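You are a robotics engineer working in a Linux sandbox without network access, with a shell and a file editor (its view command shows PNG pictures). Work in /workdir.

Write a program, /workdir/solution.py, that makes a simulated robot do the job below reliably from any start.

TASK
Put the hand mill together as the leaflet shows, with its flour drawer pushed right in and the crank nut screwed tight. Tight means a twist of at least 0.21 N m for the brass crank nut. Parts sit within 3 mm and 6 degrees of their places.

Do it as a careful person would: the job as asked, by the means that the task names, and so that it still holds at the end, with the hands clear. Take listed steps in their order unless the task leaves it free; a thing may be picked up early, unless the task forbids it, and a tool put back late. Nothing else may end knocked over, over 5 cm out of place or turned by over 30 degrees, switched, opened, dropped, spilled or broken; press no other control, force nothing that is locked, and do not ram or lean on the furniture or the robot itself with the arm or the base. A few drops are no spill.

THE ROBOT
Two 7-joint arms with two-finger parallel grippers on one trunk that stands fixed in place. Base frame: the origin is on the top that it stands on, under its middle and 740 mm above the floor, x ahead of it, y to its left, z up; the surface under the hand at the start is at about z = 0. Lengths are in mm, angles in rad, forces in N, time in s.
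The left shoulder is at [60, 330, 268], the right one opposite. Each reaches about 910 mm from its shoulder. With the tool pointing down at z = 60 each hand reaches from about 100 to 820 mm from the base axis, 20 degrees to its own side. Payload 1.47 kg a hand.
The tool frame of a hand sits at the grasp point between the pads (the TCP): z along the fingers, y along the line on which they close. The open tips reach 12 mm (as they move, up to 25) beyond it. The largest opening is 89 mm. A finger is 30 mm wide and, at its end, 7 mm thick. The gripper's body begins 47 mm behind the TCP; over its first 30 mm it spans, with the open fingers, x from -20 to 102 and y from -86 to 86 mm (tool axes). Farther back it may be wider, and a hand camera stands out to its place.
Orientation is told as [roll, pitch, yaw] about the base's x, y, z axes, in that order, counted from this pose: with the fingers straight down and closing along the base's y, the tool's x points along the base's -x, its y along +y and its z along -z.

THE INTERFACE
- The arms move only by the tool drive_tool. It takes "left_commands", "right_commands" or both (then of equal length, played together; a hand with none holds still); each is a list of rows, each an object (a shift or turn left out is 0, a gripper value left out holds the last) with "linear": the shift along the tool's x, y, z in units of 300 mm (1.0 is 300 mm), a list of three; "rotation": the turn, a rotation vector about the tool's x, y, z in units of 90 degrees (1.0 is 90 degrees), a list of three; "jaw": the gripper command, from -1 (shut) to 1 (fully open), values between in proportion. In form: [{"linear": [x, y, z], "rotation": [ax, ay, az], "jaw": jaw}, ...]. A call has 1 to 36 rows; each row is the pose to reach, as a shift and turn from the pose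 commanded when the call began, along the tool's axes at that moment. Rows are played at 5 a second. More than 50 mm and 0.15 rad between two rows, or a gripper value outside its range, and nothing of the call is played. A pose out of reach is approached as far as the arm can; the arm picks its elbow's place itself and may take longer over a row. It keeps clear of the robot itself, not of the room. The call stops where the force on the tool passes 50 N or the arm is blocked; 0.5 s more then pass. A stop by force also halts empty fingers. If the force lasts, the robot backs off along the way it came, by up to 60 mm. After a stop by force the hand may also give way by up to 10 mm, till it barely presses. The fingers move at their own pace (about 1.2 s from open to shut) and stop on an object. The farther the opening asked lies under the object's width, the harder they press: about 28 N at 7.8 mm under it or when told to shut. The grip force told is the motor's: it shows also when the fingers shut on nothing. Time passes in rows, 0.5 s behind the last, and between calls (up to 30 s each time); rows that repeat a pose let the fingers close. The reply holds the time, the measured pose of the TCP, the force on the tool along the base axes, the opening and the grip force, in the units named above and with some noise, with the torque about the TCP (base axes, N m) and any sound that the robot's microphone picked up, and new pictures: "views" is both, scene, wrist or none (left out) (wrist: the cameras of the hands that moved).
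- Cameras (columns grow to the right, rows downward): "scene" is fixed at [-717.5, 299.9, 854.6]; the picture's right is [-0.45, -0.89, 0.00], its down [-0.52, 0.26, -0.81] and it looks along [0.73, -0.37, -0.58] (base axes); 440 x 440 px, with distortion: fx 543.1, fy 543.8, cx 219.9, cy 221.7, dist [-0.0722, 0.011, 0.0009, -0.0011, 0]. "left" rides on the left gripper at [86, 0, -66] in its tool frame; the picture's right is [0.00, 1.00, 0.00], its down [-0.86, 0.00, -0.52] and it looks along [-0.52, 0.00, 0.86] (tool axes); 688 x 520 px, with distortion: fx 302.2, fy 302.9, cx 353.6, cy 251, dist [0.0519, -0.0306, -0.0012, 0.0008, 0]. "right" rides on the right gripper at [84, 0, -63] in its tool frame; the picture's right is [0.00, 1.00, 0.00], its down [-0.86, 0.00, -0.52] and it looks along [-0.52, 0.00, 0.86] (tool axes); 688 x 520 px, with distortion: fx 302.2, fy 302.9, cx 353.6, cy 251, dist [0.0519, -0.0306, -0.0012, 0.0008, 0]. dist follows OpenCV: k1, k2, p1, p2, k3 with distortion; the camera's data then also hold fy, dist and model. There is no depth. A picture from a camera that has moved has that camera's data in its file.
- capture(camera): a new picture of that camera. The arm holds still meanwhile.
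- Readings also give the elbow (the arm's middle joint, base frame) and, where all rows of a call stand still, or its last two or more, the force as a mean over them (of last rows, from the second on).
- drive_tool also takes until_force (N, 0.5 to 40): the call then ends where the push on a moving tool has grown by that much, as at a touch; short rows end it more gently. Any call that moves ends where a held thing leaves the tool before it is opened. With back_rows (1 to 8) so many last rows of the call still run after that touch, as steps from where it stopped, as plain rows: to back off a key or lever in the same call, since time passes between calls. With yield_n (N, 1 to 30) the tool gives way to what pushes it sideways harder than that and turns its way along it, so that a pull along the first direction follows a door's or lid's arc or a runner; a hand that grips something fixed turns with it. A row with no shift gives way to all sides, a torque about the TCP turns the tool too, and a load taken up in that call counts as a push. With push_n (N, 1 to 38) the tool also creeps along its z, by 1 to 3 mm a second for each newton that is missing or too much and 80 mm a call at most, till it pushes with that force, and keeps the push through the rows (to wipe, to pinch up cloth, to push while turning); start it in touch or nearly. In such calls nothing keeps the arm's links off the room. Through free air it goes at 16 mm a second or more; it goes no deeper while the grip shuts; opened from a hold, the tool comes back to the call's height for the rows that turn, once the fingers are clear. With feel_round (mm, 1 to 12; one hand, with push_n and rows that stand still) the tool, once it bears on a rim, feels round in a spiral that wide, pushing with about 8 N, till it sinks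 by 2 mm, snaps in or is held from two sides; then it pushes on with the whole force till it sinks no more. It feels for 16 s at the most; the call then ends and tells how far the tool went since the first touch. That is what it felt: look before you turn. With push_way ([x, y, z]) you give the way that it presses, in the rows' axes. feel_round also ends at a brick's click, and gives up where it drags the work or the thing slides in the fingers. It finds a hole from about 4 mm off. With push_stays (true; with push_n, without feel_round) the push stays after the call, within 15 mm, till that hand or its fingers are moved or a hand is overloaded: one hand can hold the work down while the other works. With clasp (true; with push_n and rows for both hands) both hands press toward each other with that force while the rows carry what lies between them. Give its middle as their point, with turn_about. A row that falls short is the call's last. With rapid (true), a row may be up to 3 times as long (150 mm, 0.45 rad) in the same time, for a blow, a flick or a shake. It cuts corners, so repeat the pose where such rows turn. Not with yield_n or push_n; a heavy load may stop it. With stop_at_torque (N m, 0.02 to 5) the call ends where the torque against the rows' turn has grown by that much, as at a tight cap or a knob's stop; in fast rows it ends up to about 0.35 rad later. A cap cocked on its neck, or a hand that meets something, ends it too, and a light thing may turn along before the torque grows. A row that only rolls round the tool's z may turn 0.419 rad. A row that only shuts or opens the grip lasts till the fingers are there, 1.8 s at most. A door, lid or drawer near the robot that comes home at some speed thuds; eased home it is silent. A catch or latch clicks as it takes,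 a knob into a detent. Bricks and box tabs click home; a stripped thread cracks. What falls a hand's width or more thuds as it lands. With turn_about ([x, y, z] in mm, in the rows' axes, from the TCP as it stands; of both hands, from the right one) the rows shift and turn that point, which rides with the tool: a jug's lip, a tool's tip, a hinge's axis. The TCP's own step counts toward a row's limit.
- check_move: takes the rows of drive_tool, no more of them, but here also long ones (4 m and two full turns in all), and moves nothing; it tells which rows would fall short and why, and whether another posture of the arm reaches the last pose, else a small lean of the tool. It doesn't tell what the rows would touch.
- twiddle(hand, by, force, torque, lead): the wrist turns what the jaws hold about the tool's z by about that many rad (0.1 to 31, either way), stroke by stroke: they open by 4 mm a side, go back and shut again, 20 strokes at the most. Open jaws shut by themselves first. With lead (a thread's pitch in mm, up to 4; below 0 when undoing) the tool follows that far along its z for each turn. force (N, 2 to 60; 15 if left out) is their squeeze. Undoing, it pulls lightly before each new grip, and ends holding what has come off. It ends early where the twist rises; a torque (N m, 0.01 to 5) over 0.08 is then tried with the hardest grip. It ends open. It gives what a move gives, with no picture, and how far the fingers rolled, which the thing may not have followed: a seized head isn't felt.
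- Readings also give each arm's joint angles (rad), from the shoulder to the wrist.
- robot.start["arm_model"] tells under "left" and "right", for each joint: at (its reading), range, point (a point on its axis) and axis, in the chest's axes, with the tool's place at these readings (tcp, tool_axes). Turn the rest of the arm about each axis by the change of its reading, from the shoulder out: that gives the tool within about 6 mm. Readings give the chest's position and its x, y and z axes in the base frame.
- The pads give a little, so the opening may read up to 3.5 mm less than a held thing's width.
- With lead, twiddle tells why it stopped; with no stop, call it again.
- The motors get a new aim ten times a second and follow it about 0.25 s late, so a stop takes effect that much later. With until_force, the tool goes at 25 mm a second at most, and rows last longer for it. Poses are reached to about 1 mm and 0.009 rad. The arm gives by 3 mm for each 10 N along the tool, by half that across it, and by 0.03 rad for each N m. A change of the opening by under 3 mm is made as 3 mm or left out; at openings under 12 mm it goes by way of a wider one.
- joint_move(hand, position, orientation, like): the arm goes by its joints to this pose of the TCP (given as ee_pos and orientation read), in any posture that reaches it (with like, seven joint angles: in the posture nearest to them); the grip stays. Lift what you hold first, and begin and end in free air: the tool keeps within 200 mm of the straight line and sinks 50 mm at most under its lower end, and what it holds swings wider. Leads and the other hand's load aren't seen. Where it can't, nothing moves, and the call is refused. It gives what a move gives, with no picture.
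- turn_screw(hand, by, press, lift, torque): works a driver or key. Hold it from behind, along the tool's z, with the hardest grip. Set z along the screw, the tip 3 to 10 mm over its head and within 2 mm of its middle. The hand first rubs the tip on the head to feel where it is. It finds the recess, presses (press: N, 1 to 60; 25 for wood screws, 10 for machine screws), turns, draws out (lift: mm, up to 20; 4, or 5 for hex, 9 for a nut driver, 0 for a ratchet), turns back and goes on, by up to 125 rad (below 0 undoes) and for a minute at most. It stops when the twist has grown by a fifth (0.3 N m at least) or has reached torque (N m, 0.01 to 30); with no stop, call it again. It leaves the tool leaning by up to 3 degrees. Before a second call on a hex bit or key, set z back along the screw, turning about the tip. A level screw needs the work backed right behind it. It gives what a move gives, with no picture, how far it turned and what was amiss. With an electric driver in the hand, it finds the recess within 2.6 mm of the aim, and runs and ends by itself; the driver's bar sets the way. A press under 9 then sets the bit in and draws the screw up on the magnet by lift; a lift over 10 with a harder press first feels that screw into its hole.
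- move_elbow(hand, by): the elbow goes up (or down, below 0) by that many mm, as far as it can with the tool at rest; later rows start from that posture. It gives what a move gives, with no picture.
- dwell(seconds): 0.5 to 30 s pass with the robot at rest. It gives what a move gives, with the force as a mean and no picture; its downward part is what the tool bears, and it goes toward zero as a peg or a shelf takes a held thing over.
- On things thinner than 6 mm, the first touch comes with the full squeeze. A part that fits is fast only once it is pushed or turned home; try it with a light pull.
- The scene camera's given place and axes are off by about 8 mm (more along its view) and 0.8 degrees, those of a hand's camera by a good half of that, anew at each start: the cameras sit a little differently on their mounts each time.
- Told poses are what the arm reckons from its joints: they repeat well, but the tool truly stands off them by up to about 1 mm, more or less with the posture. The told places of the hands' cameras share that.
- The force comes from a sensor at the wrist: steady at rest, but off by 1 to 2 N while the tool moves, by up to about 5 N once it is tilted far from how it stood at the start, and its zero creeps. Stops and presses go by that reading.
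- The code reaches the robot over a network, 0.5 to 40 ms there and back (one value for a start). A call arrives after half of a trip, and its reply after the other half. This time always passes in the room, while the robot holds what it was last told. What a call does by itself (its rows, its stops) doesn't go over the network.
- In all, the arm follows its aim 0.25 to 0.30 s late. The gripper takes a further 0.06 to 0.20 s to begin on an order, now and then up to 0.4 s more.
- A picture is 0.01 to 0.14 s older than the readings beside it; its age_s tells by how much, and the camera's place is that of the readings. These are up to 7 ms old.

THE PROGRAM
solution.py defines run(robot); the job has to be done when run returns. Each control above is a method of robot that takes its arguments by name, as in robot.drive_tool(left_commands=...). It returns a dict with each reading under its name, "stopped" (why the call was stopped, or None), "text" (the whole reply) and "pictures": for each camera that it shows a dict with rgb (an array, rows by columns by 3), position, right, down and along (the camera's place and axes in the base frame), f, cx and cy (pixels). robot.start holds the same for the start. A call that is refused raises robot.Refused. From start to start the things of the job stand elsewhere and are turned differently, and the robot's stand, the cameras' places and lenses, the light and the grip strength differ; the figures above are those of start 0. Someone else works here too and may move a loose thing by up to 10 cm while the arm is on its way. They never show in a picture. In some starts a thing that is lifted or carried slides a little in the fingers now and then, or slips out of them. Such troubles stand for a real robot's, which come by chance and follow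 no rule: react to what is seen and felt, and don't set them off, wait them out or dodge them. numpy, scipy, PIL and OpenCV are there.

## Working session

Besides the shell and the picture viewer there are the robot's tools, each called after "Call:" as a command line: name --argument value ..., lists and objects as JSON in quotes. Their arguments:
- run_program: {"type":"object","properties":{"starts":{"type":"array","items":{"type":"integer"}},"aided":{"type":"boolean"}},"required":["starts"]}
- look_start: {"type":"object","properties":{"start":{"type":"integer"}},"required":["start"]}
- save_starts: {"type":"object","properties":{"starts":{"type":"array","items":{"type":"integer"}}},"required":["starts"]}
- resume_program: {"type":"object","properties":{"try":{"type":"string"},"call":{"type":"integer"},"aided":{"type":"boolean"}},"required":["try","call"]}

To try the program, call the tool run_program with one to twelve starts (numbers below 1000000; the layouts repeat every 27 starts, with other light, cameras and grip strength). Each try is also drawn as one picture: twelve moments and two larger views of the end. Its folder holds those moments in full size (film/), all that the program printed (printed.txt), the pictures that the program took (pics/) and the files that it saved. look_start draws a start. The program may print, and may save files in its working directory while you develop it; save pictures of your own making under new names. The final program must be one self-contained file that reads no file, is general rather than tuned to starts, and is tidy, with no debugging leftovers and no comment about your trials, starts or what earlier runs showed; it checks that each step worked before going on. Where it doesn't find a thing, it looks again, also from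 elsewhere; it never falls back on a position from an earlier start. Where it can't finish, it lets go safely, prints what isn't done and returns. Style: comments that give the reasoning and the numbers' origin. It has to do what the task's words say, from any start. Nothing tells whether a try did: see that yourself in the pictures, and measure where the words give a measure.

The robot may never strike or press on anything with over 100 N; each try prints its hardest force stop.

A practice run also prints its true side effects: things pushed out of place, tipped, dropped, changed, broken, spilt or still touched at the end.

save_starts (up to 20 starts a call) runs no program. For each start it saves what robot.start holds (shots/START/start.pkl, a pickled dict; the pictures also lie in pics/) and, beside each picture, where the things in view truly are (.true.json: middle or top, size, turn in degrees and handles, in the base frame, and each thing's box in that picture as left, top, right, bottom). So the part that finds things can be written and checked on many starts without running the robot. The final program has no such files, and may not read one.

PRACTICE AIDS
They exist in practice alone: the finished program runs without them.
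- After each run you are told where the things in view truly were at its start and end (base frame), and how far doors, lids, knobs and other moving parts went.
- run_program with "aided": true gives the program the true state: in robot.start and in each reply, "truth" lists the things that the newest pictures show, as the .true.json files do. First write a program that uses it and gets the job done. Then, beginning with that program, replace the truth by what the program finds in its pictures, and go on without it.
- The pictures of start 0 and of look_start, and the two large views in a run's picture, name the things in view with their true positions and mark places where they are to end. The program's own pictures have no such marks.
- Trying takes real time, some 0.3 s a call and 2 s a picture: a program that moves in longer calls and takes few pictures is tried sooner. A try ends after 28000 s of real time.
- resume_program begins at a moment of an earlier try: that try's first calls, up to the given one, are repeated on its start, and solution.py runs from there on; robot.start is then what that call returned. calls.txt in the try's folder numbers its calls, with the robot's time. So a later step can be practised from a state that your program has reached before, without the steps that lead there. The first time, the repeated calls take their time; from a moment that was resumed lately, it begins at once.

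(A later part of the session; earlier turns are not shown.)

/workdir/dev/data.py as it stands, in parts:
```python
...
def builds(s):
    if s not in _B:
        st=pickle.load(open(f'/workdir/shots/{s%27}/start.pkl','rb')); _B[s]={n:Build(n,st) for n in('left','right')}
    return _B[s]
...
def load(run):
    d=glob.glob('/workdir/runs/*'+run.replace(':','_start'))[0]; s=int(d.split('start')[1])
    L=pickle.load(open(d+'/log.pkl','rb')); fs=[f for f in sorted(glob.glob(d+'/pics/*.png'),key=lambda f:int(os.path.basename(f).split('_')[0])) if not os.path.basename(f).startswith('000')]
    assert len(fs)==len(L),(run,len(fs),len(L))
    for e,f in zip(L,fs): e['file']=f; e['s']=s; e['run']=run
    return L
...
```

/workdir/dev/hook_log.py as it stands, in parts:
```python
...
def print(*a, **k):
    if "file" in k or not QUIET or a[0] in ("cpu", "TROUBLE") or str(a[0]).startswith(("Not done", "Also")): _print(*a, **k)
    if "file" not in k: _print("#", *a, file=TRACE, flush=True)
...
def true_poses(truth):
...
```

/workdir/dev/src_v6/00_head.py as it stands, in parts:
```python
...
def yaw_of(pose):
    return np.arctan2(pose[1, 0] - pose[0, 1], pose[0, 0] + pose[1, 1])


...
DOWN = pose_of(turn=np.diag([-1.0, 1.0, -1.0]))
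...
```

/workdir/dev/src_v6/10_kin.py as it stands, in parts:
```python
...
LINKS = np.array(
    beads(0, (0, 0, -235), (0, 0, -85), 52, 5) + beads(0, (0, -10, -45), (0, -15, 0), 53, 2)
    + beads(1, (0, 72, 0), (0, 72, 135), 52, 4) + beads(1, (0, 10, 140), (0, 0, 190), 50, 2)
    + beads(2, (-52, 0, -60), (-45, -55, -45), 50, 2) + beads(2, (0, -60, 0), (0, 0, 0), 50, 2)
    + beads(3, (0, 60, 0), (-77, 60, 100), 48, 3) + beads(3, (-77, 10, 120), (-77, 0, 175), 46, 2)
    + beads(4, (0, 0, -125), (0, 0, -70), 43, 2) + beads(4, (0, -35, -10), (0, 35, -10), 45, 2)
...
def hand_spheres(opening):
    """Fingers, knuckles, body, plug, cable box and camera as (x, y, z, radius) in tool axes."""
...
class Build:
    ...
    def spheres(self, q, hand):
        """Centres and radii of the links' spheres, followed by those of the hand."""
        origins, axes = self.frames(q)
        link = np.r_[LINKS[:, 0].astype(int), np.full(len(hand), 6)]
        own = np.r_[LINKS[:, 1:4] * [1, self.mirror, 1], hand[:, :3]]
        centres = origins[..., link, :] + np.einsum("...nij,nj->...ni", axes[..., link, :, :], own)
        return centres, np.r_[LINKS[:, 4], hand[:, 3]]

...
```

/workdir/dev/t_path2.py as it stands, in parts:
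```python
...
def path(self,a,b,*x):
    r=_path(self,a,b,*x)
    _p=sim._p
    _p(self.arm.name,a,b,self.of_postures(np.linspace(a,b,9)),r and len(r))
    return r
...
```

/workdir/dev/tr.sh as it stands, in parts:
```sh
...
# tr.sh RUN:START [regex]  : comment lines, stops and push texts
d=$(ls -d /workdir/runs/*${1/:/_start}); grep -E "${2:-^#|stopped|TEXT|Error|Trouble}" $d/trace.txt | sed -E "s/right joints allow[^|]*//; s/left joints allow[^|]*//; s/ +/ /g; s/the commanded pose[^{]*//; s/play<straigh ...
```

```bash
cd /workdir/dev; awk '/runner stone sits/{f=1} /casing sits/{f=0} f' ../runs/030_start26/trace.txt | grep -E "coax|lower<|TEXT|short|take_aim|measure_held" | sed -E "s/right joints allow[^|]*//; s/left joints allow[^|]*//; s/ +/ /g; s/the commanded pose[^{]*//; s/play<straight<//; s/\{'until_force': [0-9.]+\}//; s/'push_way[^}]*//" | cut -c1-200 | sed -n 4,50p
cat > /tmp/a.py <<'E'
import sys; sys.path.insert(0,'/workdir/dev')
from data import *
L=load('030:25'); e=[x for x in L if x['call']<=195][-1]; print(e['call'],e['where']); B=builds(25)
for e in [x for x in L if 188<=x['call']<=196]:
    (c1,r1),(c2,r2)=[B[n].spheres(e['q'][n],hand_spheres(e['opening'][n])) for n in('left','right')]
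    g=cdist(c1,c2)-r1[:,None]-r2; i,j=np.unravel_index(g.argmin(),g.shape); print(e['call'],g.min(),i,j,LINKS[min(i,len(LINKS)-1)],LINKS[min(j,len(LINKS)-1)],e['q'])
E
python3 /tmp/a.py
```

```text
128 t=219.4 r lower<lower_home 36  aim [ 450.3 -109.4 133.5] off [-0. 0. -0.] [1. 1. 2.] F [ 0. 0.2 -1. ] M [-0.04 -0.01 -0.01] w 83.9 
129 t=224.0 r lower<lower_home 24  aim [ 450.3 -109.4 104.7] off [ 1. -0.1 -9.3] [6. 5. 4.] F [ 2.5 -0.8 -0.1] M [-0.04 -0.02 0.01] w 83.9 stopped in row 20 (right hand): touch 
# m measure_held casing 0.83 [ 0.2 0. -0. ] [ 0. -0.03 0. ]
# casing short 5.3 [ 2.5 -0.8 -0.1]
131 t=226.6 r play<coax<lower_home<fit_part 10 {'push_n': 8, 'yield_n': 2, } aim [ 451.2 -109.9 114. ] off [1.9 0.1 2. ] [ 0. -4. 0.] F [ 1.9 -1.2 6.6] M [ 0. 0.04 -0.01] w 83.9 
 TEXT t: 226.6 | 
132 t=227.8 r lower<lower_home 7  aim [ 452.7 -111.1 104.7] off [-0.9 0. -7.5] [ 0. 2. -1.] F [2.3 1.2 0.7] M [-0.03 0.01 0. ] w 83.9 stopped in row 4 (right hand): touch 
# m measure_held casing 0.67 [ 0.6 0.1 -0.6] [ 0. -0.05 0. ]
# casing short 4.2 [2.3 1.2 0.7]
# m measure_held casing 0.76 [-0. -0. 0.] [0. 0.01 0. ]
137 t=240.0 r lower<lower_home 36  aim [ 449.8 -109. 132.9] off [-0.1 1.6 0.2] [-2. -7. -5.] F [ 0.4 0.5 -0.5] M [-0.1 0.07 0. ] w 83.9 
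138 t=244.5 r lower<lower_home 24  aim [ 449.8 -109. 104.3] off [ 1.7 0.5 -9.7] [-0. -6. -6.] F [ 2.1 0.6 -0.5] M [-0.04 0.06 -0.01] w 83.9 stopped in row 20 (right hand): touch 
# m measure_held casing 0.81 [ 0.2 -0. -0. ] [ 0. -0.02 0. ]
# casing short 6.1 [ 2.1 0.6 -0.5]
140 t=247.1 r play<coax<lower_home<fit_part 10 {'push_n': 8, 'yield_n': 2, } aim [ 450.4 -110. 114.1] off [ 1.8 -1.2 2.7] [-7. 6. 1.] F [ 1.8 -1.7 6.7] M [-0.13 0.02 0.03] w 83.9 
 TEXT t: 247.1 | 
141 t=248.3 r lower<lower_home 7  aim [ 452.7 -110.2 104. ] off [-0.2 0.5 -7.3] [-4. -3. -2.] F [1.6 1.7 0.2] M [-0.07 0.05 -0.02] w 83.9 stopped in row 4 (right hand): touch 
# m measure_held casing 0.0 [-0. 0. 0.] [0. 0. 0.]
# m measure_held casing 0.0 [-0. 0. 0.] [0. 0. 0.]
# casing short 3.2 [1.6 1.7 0.2]
143 t=251.0 r play<coax<lower_home<fit_part 10 {'push_n': 8, 'yield_n': 2, } aim [ 451.9 -110.1 111.2] off [ 0.1 -0.2 0.3] [2. 3. 2.] F [-0.6 -0.2 7.2] M [-0.15 0.06 0.01] w 83.9 
 TEXT t: 251.0 | 
144 t=252.4 r lower<lower_home 6  aim [ 452.1 -110. 103.9] off [ 0.1 0.2 -6.1] [ 0. -2. -2.] F [ 2.6 1.8 -0.9] M [-0.01 -0.02 0.03] w 83.9 stopped in row 5 (right hand): touch 
# m measure_held casing 0.0 [-0. 0. 0.] [0. 0. 0.]
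# m measure_held casing 0.74 [ 0.9 -0. -2.3] [-0. -0.08 -0. ]
# casing short 4.3 [ 2.6 1.8 -0.9]
# m measure_held casing 0.76 [-0. 0. -0.] [-0. -0. -0.]
149 t=264.9 r lower<lower_home 36  aim [ 449.4 -108.3 130.9] off [0.1 0.9 0.1] [-2. -1. -2.] F [ 0. 0.4 -0.8] M [-0.07 0.01 -0.01] w 83.9 
150 t=269.6 r lower<lower_home 25  aim [ 449.4 -108.3 101.3] off [ 2.4 0.7 -9.5] [ 0. -1. -2.] F [ 1.7 0.6 -0.3] M [-0.03 -0.01 -0.01] w 83.9 stopped in row 21 (right hand): touch 
# m measure_held casing 0.0 [-0. 0. 0.] [0. 0. 0.]
# m measure_held casing 0.0 [-0. 0. 0.] [0. 0. 0.]
# casing short 5.4 [ 1.7 0.6 -0.3]
152 t=272.3 r play<coax<lower_home<fit_part 10 {'push_n': 8, 'yield_n': 2, } aim [ 449.8 -109.4 111. ] off [ 1.2 -0.9 2.2] [-6. 1. 0.] F [ 1.5 -0.8 6.4] M [-0.07 0.02 -0.01] w 83.9 
 TEXT t: 272.3 | 
153 t=273.4 r lower<lower_home 7  aim [ 451.5 -109.6 101.6] off [ 0.4 0.3 -7.7] [-3. -4. -1.] F [1. 1.5 0.8] M [-0.04 0.02 -0.02] w 83.9 stopped in row 3 (right hand): touch 
# m measure_held casing 0.0 [-0. 0. 0.] [0. 0. 0.]
# m measure_held casing 0.83 [ 1.2 0. -0.4] [ 0. -0.09 0. ]
# casing short 4.2 [1. 1.5 0.8]
# m measure_held casing 0.7 [ 0. -0. 0.] [ 0. -0. 0.]
158 t=285.7 r lower<lower_home 36  aim [ 449. -108.1 129.8] off [-0.2 0.9 0.6] [-1. -7. 0.] F [ 0.1 0.2 -1. ] M [-0.04 0.01 -0.02] w 83.9 
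159 t=290.3 r lower<lower_home 24  aim [ 449. -108.1 101.2] off [ 2.7 -0. -7.9] [ 1. -4. 0.] F [ 1.1 0.7 -0.6] M [-0.03 -0.08 0.01] w 83.9 stopped in row 21 (right hand): touch 
# m measure_held casing 0.77 [0.2 0. 0. ] [-0. -0.01 -0. ]
# casing short 4.6 [ 1.1 0.7 -0.6]
161 t=292.9 r play<coax<lower_home<fit_part 10 {'push_n': 8, 'yield_n': 2, } aim [ 449.6 -108.5 109.5] off [ 1.1 -0.3 2.2] [-4. 6. 0.] F [-0.8 -1.2 7.3] M [-0.07 -0.08 0. ] w 83.9 
 TEXT t: 292.9 | 
162 t=294.2 r lower<lower_home 6  aim [ 451. -109.2 100.9] off [-0.4 0.3 -3.7] [-5. -5. -2.] F [ 0.2 0.8 -0.9] M [-0.01 -0.01 -0.02] w 83.9 stopped in row 4 (right hand): touch 
# m measure_held casing 0.79 [ 0.1 0.2 -0.6] [0. 0.02 0. ]
195 look_round
190 22.50848742878435 27 10 [  5. -76.   0.  -5.  47.] [  1.   0.  72. 135.  52.] {'right': array([-2.2 , -0.65, -0.05,  2.3 , -0.03,  1.48,  0.04]), 'left': array([-0.61,  0.68, -0.78,  1.64,  0.59,  1.11,  0.5 ])}
195 14.233059790786967 25 13 [  4.   0.  35. -10.  45.] [  2. -52.   0. -60.  50.] {'right': array([-2.2 , -0.65, -0.05,  2.3 , -0.03,  1.48,  0.04]), 'left': array([-0.59,  0.6 , -0.83,  1.56,  0.52,  1.25,  0.55])}
```

```bash
cd /workdir/runs; for f in 02[12]_*/trace.txt 030*/trace.txt; do echo -n "${f%/*} "; grep -E "^# [a-z ]+ short" $f | sed -E 's/^# //; s/ \[.*//; s/ stone//' | awk '{if($1!=p){printf " |%s",substr($1,1,3)}; p=$1; printf " %.0f",$3}'; echo; done | cut -c1-220
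```

```text
021_start17 
021_start18 
021_start19 
021_start20  |bed 0 |run 1 |cas 5 1 |cov 0 |hop 0 |sha 73 -4 |cra 0 |nut 1
021_start22 
021_start23 
022_start17 
022_start18  |bed 20 1 |run 2 |cas 4 -1 |cov 0 |hop 0 |sha 80 -14 |cra -0 |nut 1
022_start19  |bed 20 8 0 |run 9 0 |cas 6 1 |cov 5 1 |hop 1 |sha -0 |cra 2 |nut 1
022_start22  |bed 20 -0 |run 1 |cas 4 0 |cov -0 |hop 0 |sha -1 |cra 1 |nut -4
022_start23  |bed -0 |run 9 1 |cas 0 |cov 2 |hop 1 |sha -0 |cra 0 |nut 1
022_start24 
030_start25  |bed 22 13 2 |run 1 |cas 7 6 7 4 4 -0 |cov -0 |hop 1 |sha -1 |cra 1 |nut 1
030_start26  |bed 10 0 |run 7 -0 |cas 5 4 6 3 4 5 4 5 0 |cov 1 |hop -0 |sha -3 |cra -1 |nut 0
```

```bash
cd /workdir/dev; cat > t_aim.py <<'E'
from data import *
for r in sys.argv[1:]:
    L=load(r); seen=set(); print(r,{e['arm']:tuple((e['mount']*[1,1,1,1000,1000,1000]).round(1).tolist()) for e in L})
    for e,n in zip(L,L[1:]):
        if e['where']!='take_aim' or not n['load'] or e['load'][0] in seen or e['load'][0]=='drawer': continue
        name=e['load'][0]; seen.add(name); TP=true_poses(e['truth']); TA=true_poses(e['all_truth'].values())
        if name not in TP: continue
        R=e['tool'][:3,:3].T
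        em=R@(n['poses']['base']-TA['base'])[:3,3]; ep=R@(e['tool']@n['load'][1]-TP[name])[:3,3]
        print('  ',e['arm'][0],name.ljust(12),'mill',em.round(1),'part',ep.round(1),'aim err',(em-ep).round(1)[:2],'yaw',round(yaw_of(e['tool']@DOWN),1))
print(L[-1]['all_truth']['hand mill base']['centre'])
E
python3 t_aim.py 030:25 030:26 022:18 022:19 022:22
```

```text
030:25 {'right': (-2.5, -4.2, -10.4, 3.5, 2.6, 0.7), 'left': (-0.9, -3.1, -7.0, -2.5, -7.0, -2.6)}
   r bed stone    mill [ 0.8 -0.2 -0. ] part [-1.7  0.2 -0.4] aim err [ 2.5 -0.4] yaw -2.9
   r runner stone mill [-0.1 -0.6  0.4] part [-0.4  0.5 -2.2] aim err [ 0.3 -1. ] yaw 3.0
   l casing       mill [ 1.3  1.6 -0.2] part [ 0.6  0.5 -0.2] aim err [0.7 1. ] yaw 1.1
   l cover        mill [ 1.  -0.1  0.2] part [-0.2 -0.1  0.6] aim err [1.2 0. ] yaw 0.3
   r hopper       mill [ 0.1 -0.5  0.2] part [-0.7  1.4 -0.4] aim err [ 0.8 -1.9] yaw 3.0
   r shaft        mill [ 0.5 -0.5 -0.2] part [-0.3  0.6  2.4] aim err [ 0.8 -1.1] yaw -2.5
   r crank        mill [ 1.   0.1 -0.2] part [ 0.6  1.3 -0.3] aim err [ 0.4 -1.2] yaw -2.9
   r nut          mill [ 0.9 -0.8 -0.3] part [-0.2  0.8  0.1] aim err [ 1.1 -1.6] yaw -2.5
030:26 {'right': (0.6, 2.3, 5.5, 1.8, 5.5, 13.5), 'left': (0.0, 0.0, 0.0, 0.0, 0.0, 0.0)}
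   r bed stone    mill [-1.   0.7  0.1] part [-0.4  0.4 -0. ] aim err [-0.6  0.2] yaw 2.5
   r runner stone mill [-0.9 -0.1 -0.3] part [ 1.  -0.1 -0.4] aim err [-1.9 -0.1] yaw -3.0
   r casing       mill [-1.2  0.4  0.1] part [ 0.8  0.2 -0.6] aim err [-2.   0.2] yaw 2.5
   r cover        mill [-0.3 -1.3  0.2] part [ 0.3 -0.   0.3] aim err [-0.7 -1.2] yaw -1.8
   r hopper       mill [-0.7 -0.7 -0.4] part [ 0.1 -0.3 -0.3] aim err [-0.9 -0.3] yaw -3.0
   r shaft        mill [-0.1 -0.9 -1. ] part [-2.3 -1.1  1.7] aim err [2.2 0.3] yaw -2.6
   r crank        mill [-0.1 -0.7 -0.5] part [ 0.6 -0.8  0. ] aim err [-0.7  0.1] yaw -2.6
   r nut          mill [-0.7 -0.8 -0.8] part [ 0.3 -0.3  0.8] aim err [-1.  -0.5] yaw -3.0
022:18 {'right': (-0.6, -0.7, -5.1, -7.1, 1.5, 4.2), 'left': (1.5, 0.9, 2.6, 4.3, -1.6, -2.2)}
   r bed stone    mill [-0.6  0.  -0.1] part [0.3 0.1 0.1] aim err [-0.9 -0. ] yaw 2.6
   r runner stone mill [-0.6 -0.7 -0.6] part [ 0.   0.5 -0.2] aim err [-0.6 -1.2] yaw -2.9
   r casing       mill [-0.3 -0.1 -1.2] part [-0.   0.2 -0.5] aim err [-0.3 -0.3] yaw -2.5
   l cover        mill [0.2 1.9 1. ] part [-1.1  0.2  1.3] aim err [1.2 1.8] yaw 1.8
   r hopper       mill [-0.1  0.8  0.1] part [ 1.   0.2 -1. ] aim err [-1.1  0.5] yaw 1.8
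   r shaft        mill [-1.4  0.1 -0.2] part [-1.7 -0.2  0.2] aim err [0.2 0.3] yaw -3.0
   l crank        mill [ 0.7  2.9 -0.1] part [-0.8  0.7  0.4] aim err [1.5 2.1] yaw 2.5
   r nut          mill [ 0.1  0.7 -0.4] part [-0.5  0.7  0.4] aim err [ 0.6 -0. ] yaw 2.9
022:19 {'right': (-0.1, -0.8, 3.0, -4.6, 5.7, -4.5), 'left': (1.6, 2.8, 3.6, -8.4, 4.5, 9.0)}
   r bed stone    mill [0.5 0.9 0.3] part [-0.3 -0.4  0.9] aim err [0.8 1.3] yaw 3.1
   r runner stone mill [0.4 0.8 0.3] part [ 0.1 -0.5 -0.7] aim err [0.3 1.3] yaw 3.1
   r casing       mill [-0.3  0.7  1. ] part [-0.4  0.3  0.2] aim err [0.1 0.4] yaw -2.4
   r cover        mill [-0.7  0.8  1. ] part [-0.4 -0.9  0.2] aim err [-0.3  1.6] yaw -2.4
   r hopper       mill [-0.9  0.7  0.8] part [-0.2 -0.6  0.9] aim err [-0.7  1.2] yaw -2.4
   r shaft        mill [1.4 0.2 0.6] part [-1.4  0.8  0.8] aim err [ 2.8 -0.6] yaw 3.1
   r crank        mill [-0.5 -0.4  1.9] part [-0.6 -0.6  0.6] aim err [0.2 0.2] yaw -1.2
   r nut          mill [0.1 1.3 0.6] part [-1.2  0.4  0.6] aim err [1.3 0.9] yaw 3.1
022:22 {'right': (1.9, -0.8, -5.6, 3.6, 4.7, 6.0), 'left': (1.7, 2.2, -1.3, -7.1, 3.6, -10.2)}
   r bed stone    mill [-0.6  0.3  0.5] part [-1.3  1.1  0.9] aim err [ 0.7 -0.8] yaw 1.6
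   l runner stone mill [-0.7  0.6  0.5] part [-1.   1.   0.6] aim err [ 0.3 -0.4] yaw 1.6
   l casing       mill [-0.5  0.4  0.5] part [-1.2  0.8  0.4] aim err [ 0.7 -0.3] yaw 1.6
   r cover        mill [ 0.3 -0.6 -0. ] part [ 0.2 -0.3  0.2] aim err [ 0.1 -0.3] yaw -2.4
   l hopper       mill [-0.4 -0.   0.5] part [-1.1  1.1 -0.1] aim err [ 0.7 -1.1] yaw 2.3
   r shaft        mill [-0.3 -0.4  0.5] part [-1.4 -0.9  0.7] aim err [1.1 0.5] yaw -2.8
   l crank        mill [ 0.7 -0.   0.7] part [-0.6  0.8 -0.6] aim err [ 1.3 -0.8] yaw 1.6
   r nut          mill [ 1.3 -0.2  0.6] part [ 0.7 -0.1  4. ] aim err [ 0.5 -0.1] yaw -2.0
[402.0, -122.0, 49.0]
```

```bash
cd /workdir/dev; cat ed.py; grep -h "m measure_standing base" ../runs/02[12]*/trace.txt ../runs/030*/trace.txt | awk '{print int($5*10)/10}' | sort | uniq -c | tr '\n' ' '; grep -n "level\|\.fallen\|near" src/*.py | grep -v "is_near\|nearest\|#" | cut -c1-140
```

```text
def sub(f,a,b,n=1):
    f=f if '/' in f else '/workdir/dev/src/'+f+'.py'
    s=open(f).read(); assert s.count(a)>=1,(f,a); assert n!=1 or s.count(a)==1,(f,a,s.count(a)); open(f,'w').write(s.replace(a,b))
def cut(f,a,b,new):
    """replace from a up to (not including) b"""
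    f=f if '/' in f else '/workdir/dev/src/'+f+'.py'
    s=open(f).read(); assert s.count(a)==1,(f,a,s.count(a)); i=s.index(a); j=s.index(b,i+1) if b else len(s); open(f,'w').write(s[:i]+new+s[j:])
      1 0       2 0.5       9 0.6      55 0.7      94 0.8     114 0.9       9 1 src/10_kin.py:129:        """How awkward postures are: joints near their ends, the elbow swung out of the upright
src/10_kin.py:130:        plane, the wrist bent backward, or the arm near a posture where it loses a direction."""
src/20_parts.py:82:        self.pose, self.fallen = upright(*self.pose[:2, 3], 0, yaw_of(self.pose)), False
src/20_parts.py:86:        if not self.fallen:
src/34_find.py:96:            near = np.linalg.norm(places - places[i, j], axis=-1) < 6 * self.cell
src/34_find.py:97:            scores[alike[:, None, None] & near] = 0
src/36_hunt.py:71:        """Up to three places, on or near a support, at which the pictures agree on evidence."""
src/36_hunt.py:111:    def poses_near(self, place):
src/40_move.py:87:        for far, near, margin in self.own_pairs:
src/40_move.py:88:            gaps = np.linalg.norm(centres[:, far, None] - centres[:, None, near], axis=-1)
src/40_move.py:89:            gaps -= self.radius[far, None] + self.radius[near] + margin
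src/40_move.py:133:        near = cdist(q * SWEEP, self.ends * SWEEP)
src/40_move.py:134:        asked = np.minimum((self.end_slack - 0.5 + 0.002 * self.slack * near).min(1), self.slack)
src/40_move.py:255:            rows.append({"linear": (six[:3] / 300).tolist(),
src/40_move.py:330:        nearby = np.linspace(start, goal, 60) + self.random.normal(0, 0.3, (60, 7))
src/40_move.py:331:        return np.r_[found, nearby[self.room_to_limits(nearby).min(1) > 0.1]]
src/50_room.py:157:            if not thing.fallen:
src/50_room.py:166:            for thing.pose in hunt.poses_near(place):
src/50_room.py:177:        fallen, thing.fallen = thing.fallen, True
src/50_room.py:190:        thing.pose, thing.fallen = None, fallen
src/50_room.py:193:    def find(self, things, views, near=None):
src/50_room.py:196:        near: once parts have been handled, the places to look first. Parts may then lie any way up.
src/50_room.py:201:        lookouts = list(near) + sorted(LOOKOUTS, key=lambda place: cdist([place], near).min()) if near else LOOKOUTS
src/50_room.py:204:            things = [thing for thing in things if not (near and newest and thing.name in UNDERSIDES and self.hunt(thing,
src/50_room.py:219:        """Takes the hand as near to a place over the table as it can turn all round there."""
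src/50_room.py:244:        """The pictures that the nearer free hand takes over a place, if it gets there."""
src/55_plan.py:26:        return self.level @ tips @ DOWN @ pose_of(turn=rot_y(lean)) @ upright(z=-finger_reach(self.width))
src/55_plan.py:41:def equal_turns(count, level=np.eye(4)):
src/55_plan.py:42:    return [level @ upright(yaw=2 * np.pi * k / count) @ inverse(level) for k in range(count)]
src/55_plan.py:110:        are near it and lie well for both arms. keep_off: points to stay 170 mm away from."""
src/60_job.py:123:        near = [each for each in STEPS[STEPS.index(step) + 1:] if each.name != "shaft"
src/60_job.py:125:        gone = {self.things[each.name]: None for each in near}
src/60_job.py:131:        if near and helps(gone):
src/60_job.py:133:            for each in near:
src/60_job.py:562:        """Backs off, and finds out anew where everything near the hand is."""
src/60_job.py:568:        near = [lost.pose[:2, 3]] if lost else []
src/60_job.py:578:        room.find(missing, views, near)
```

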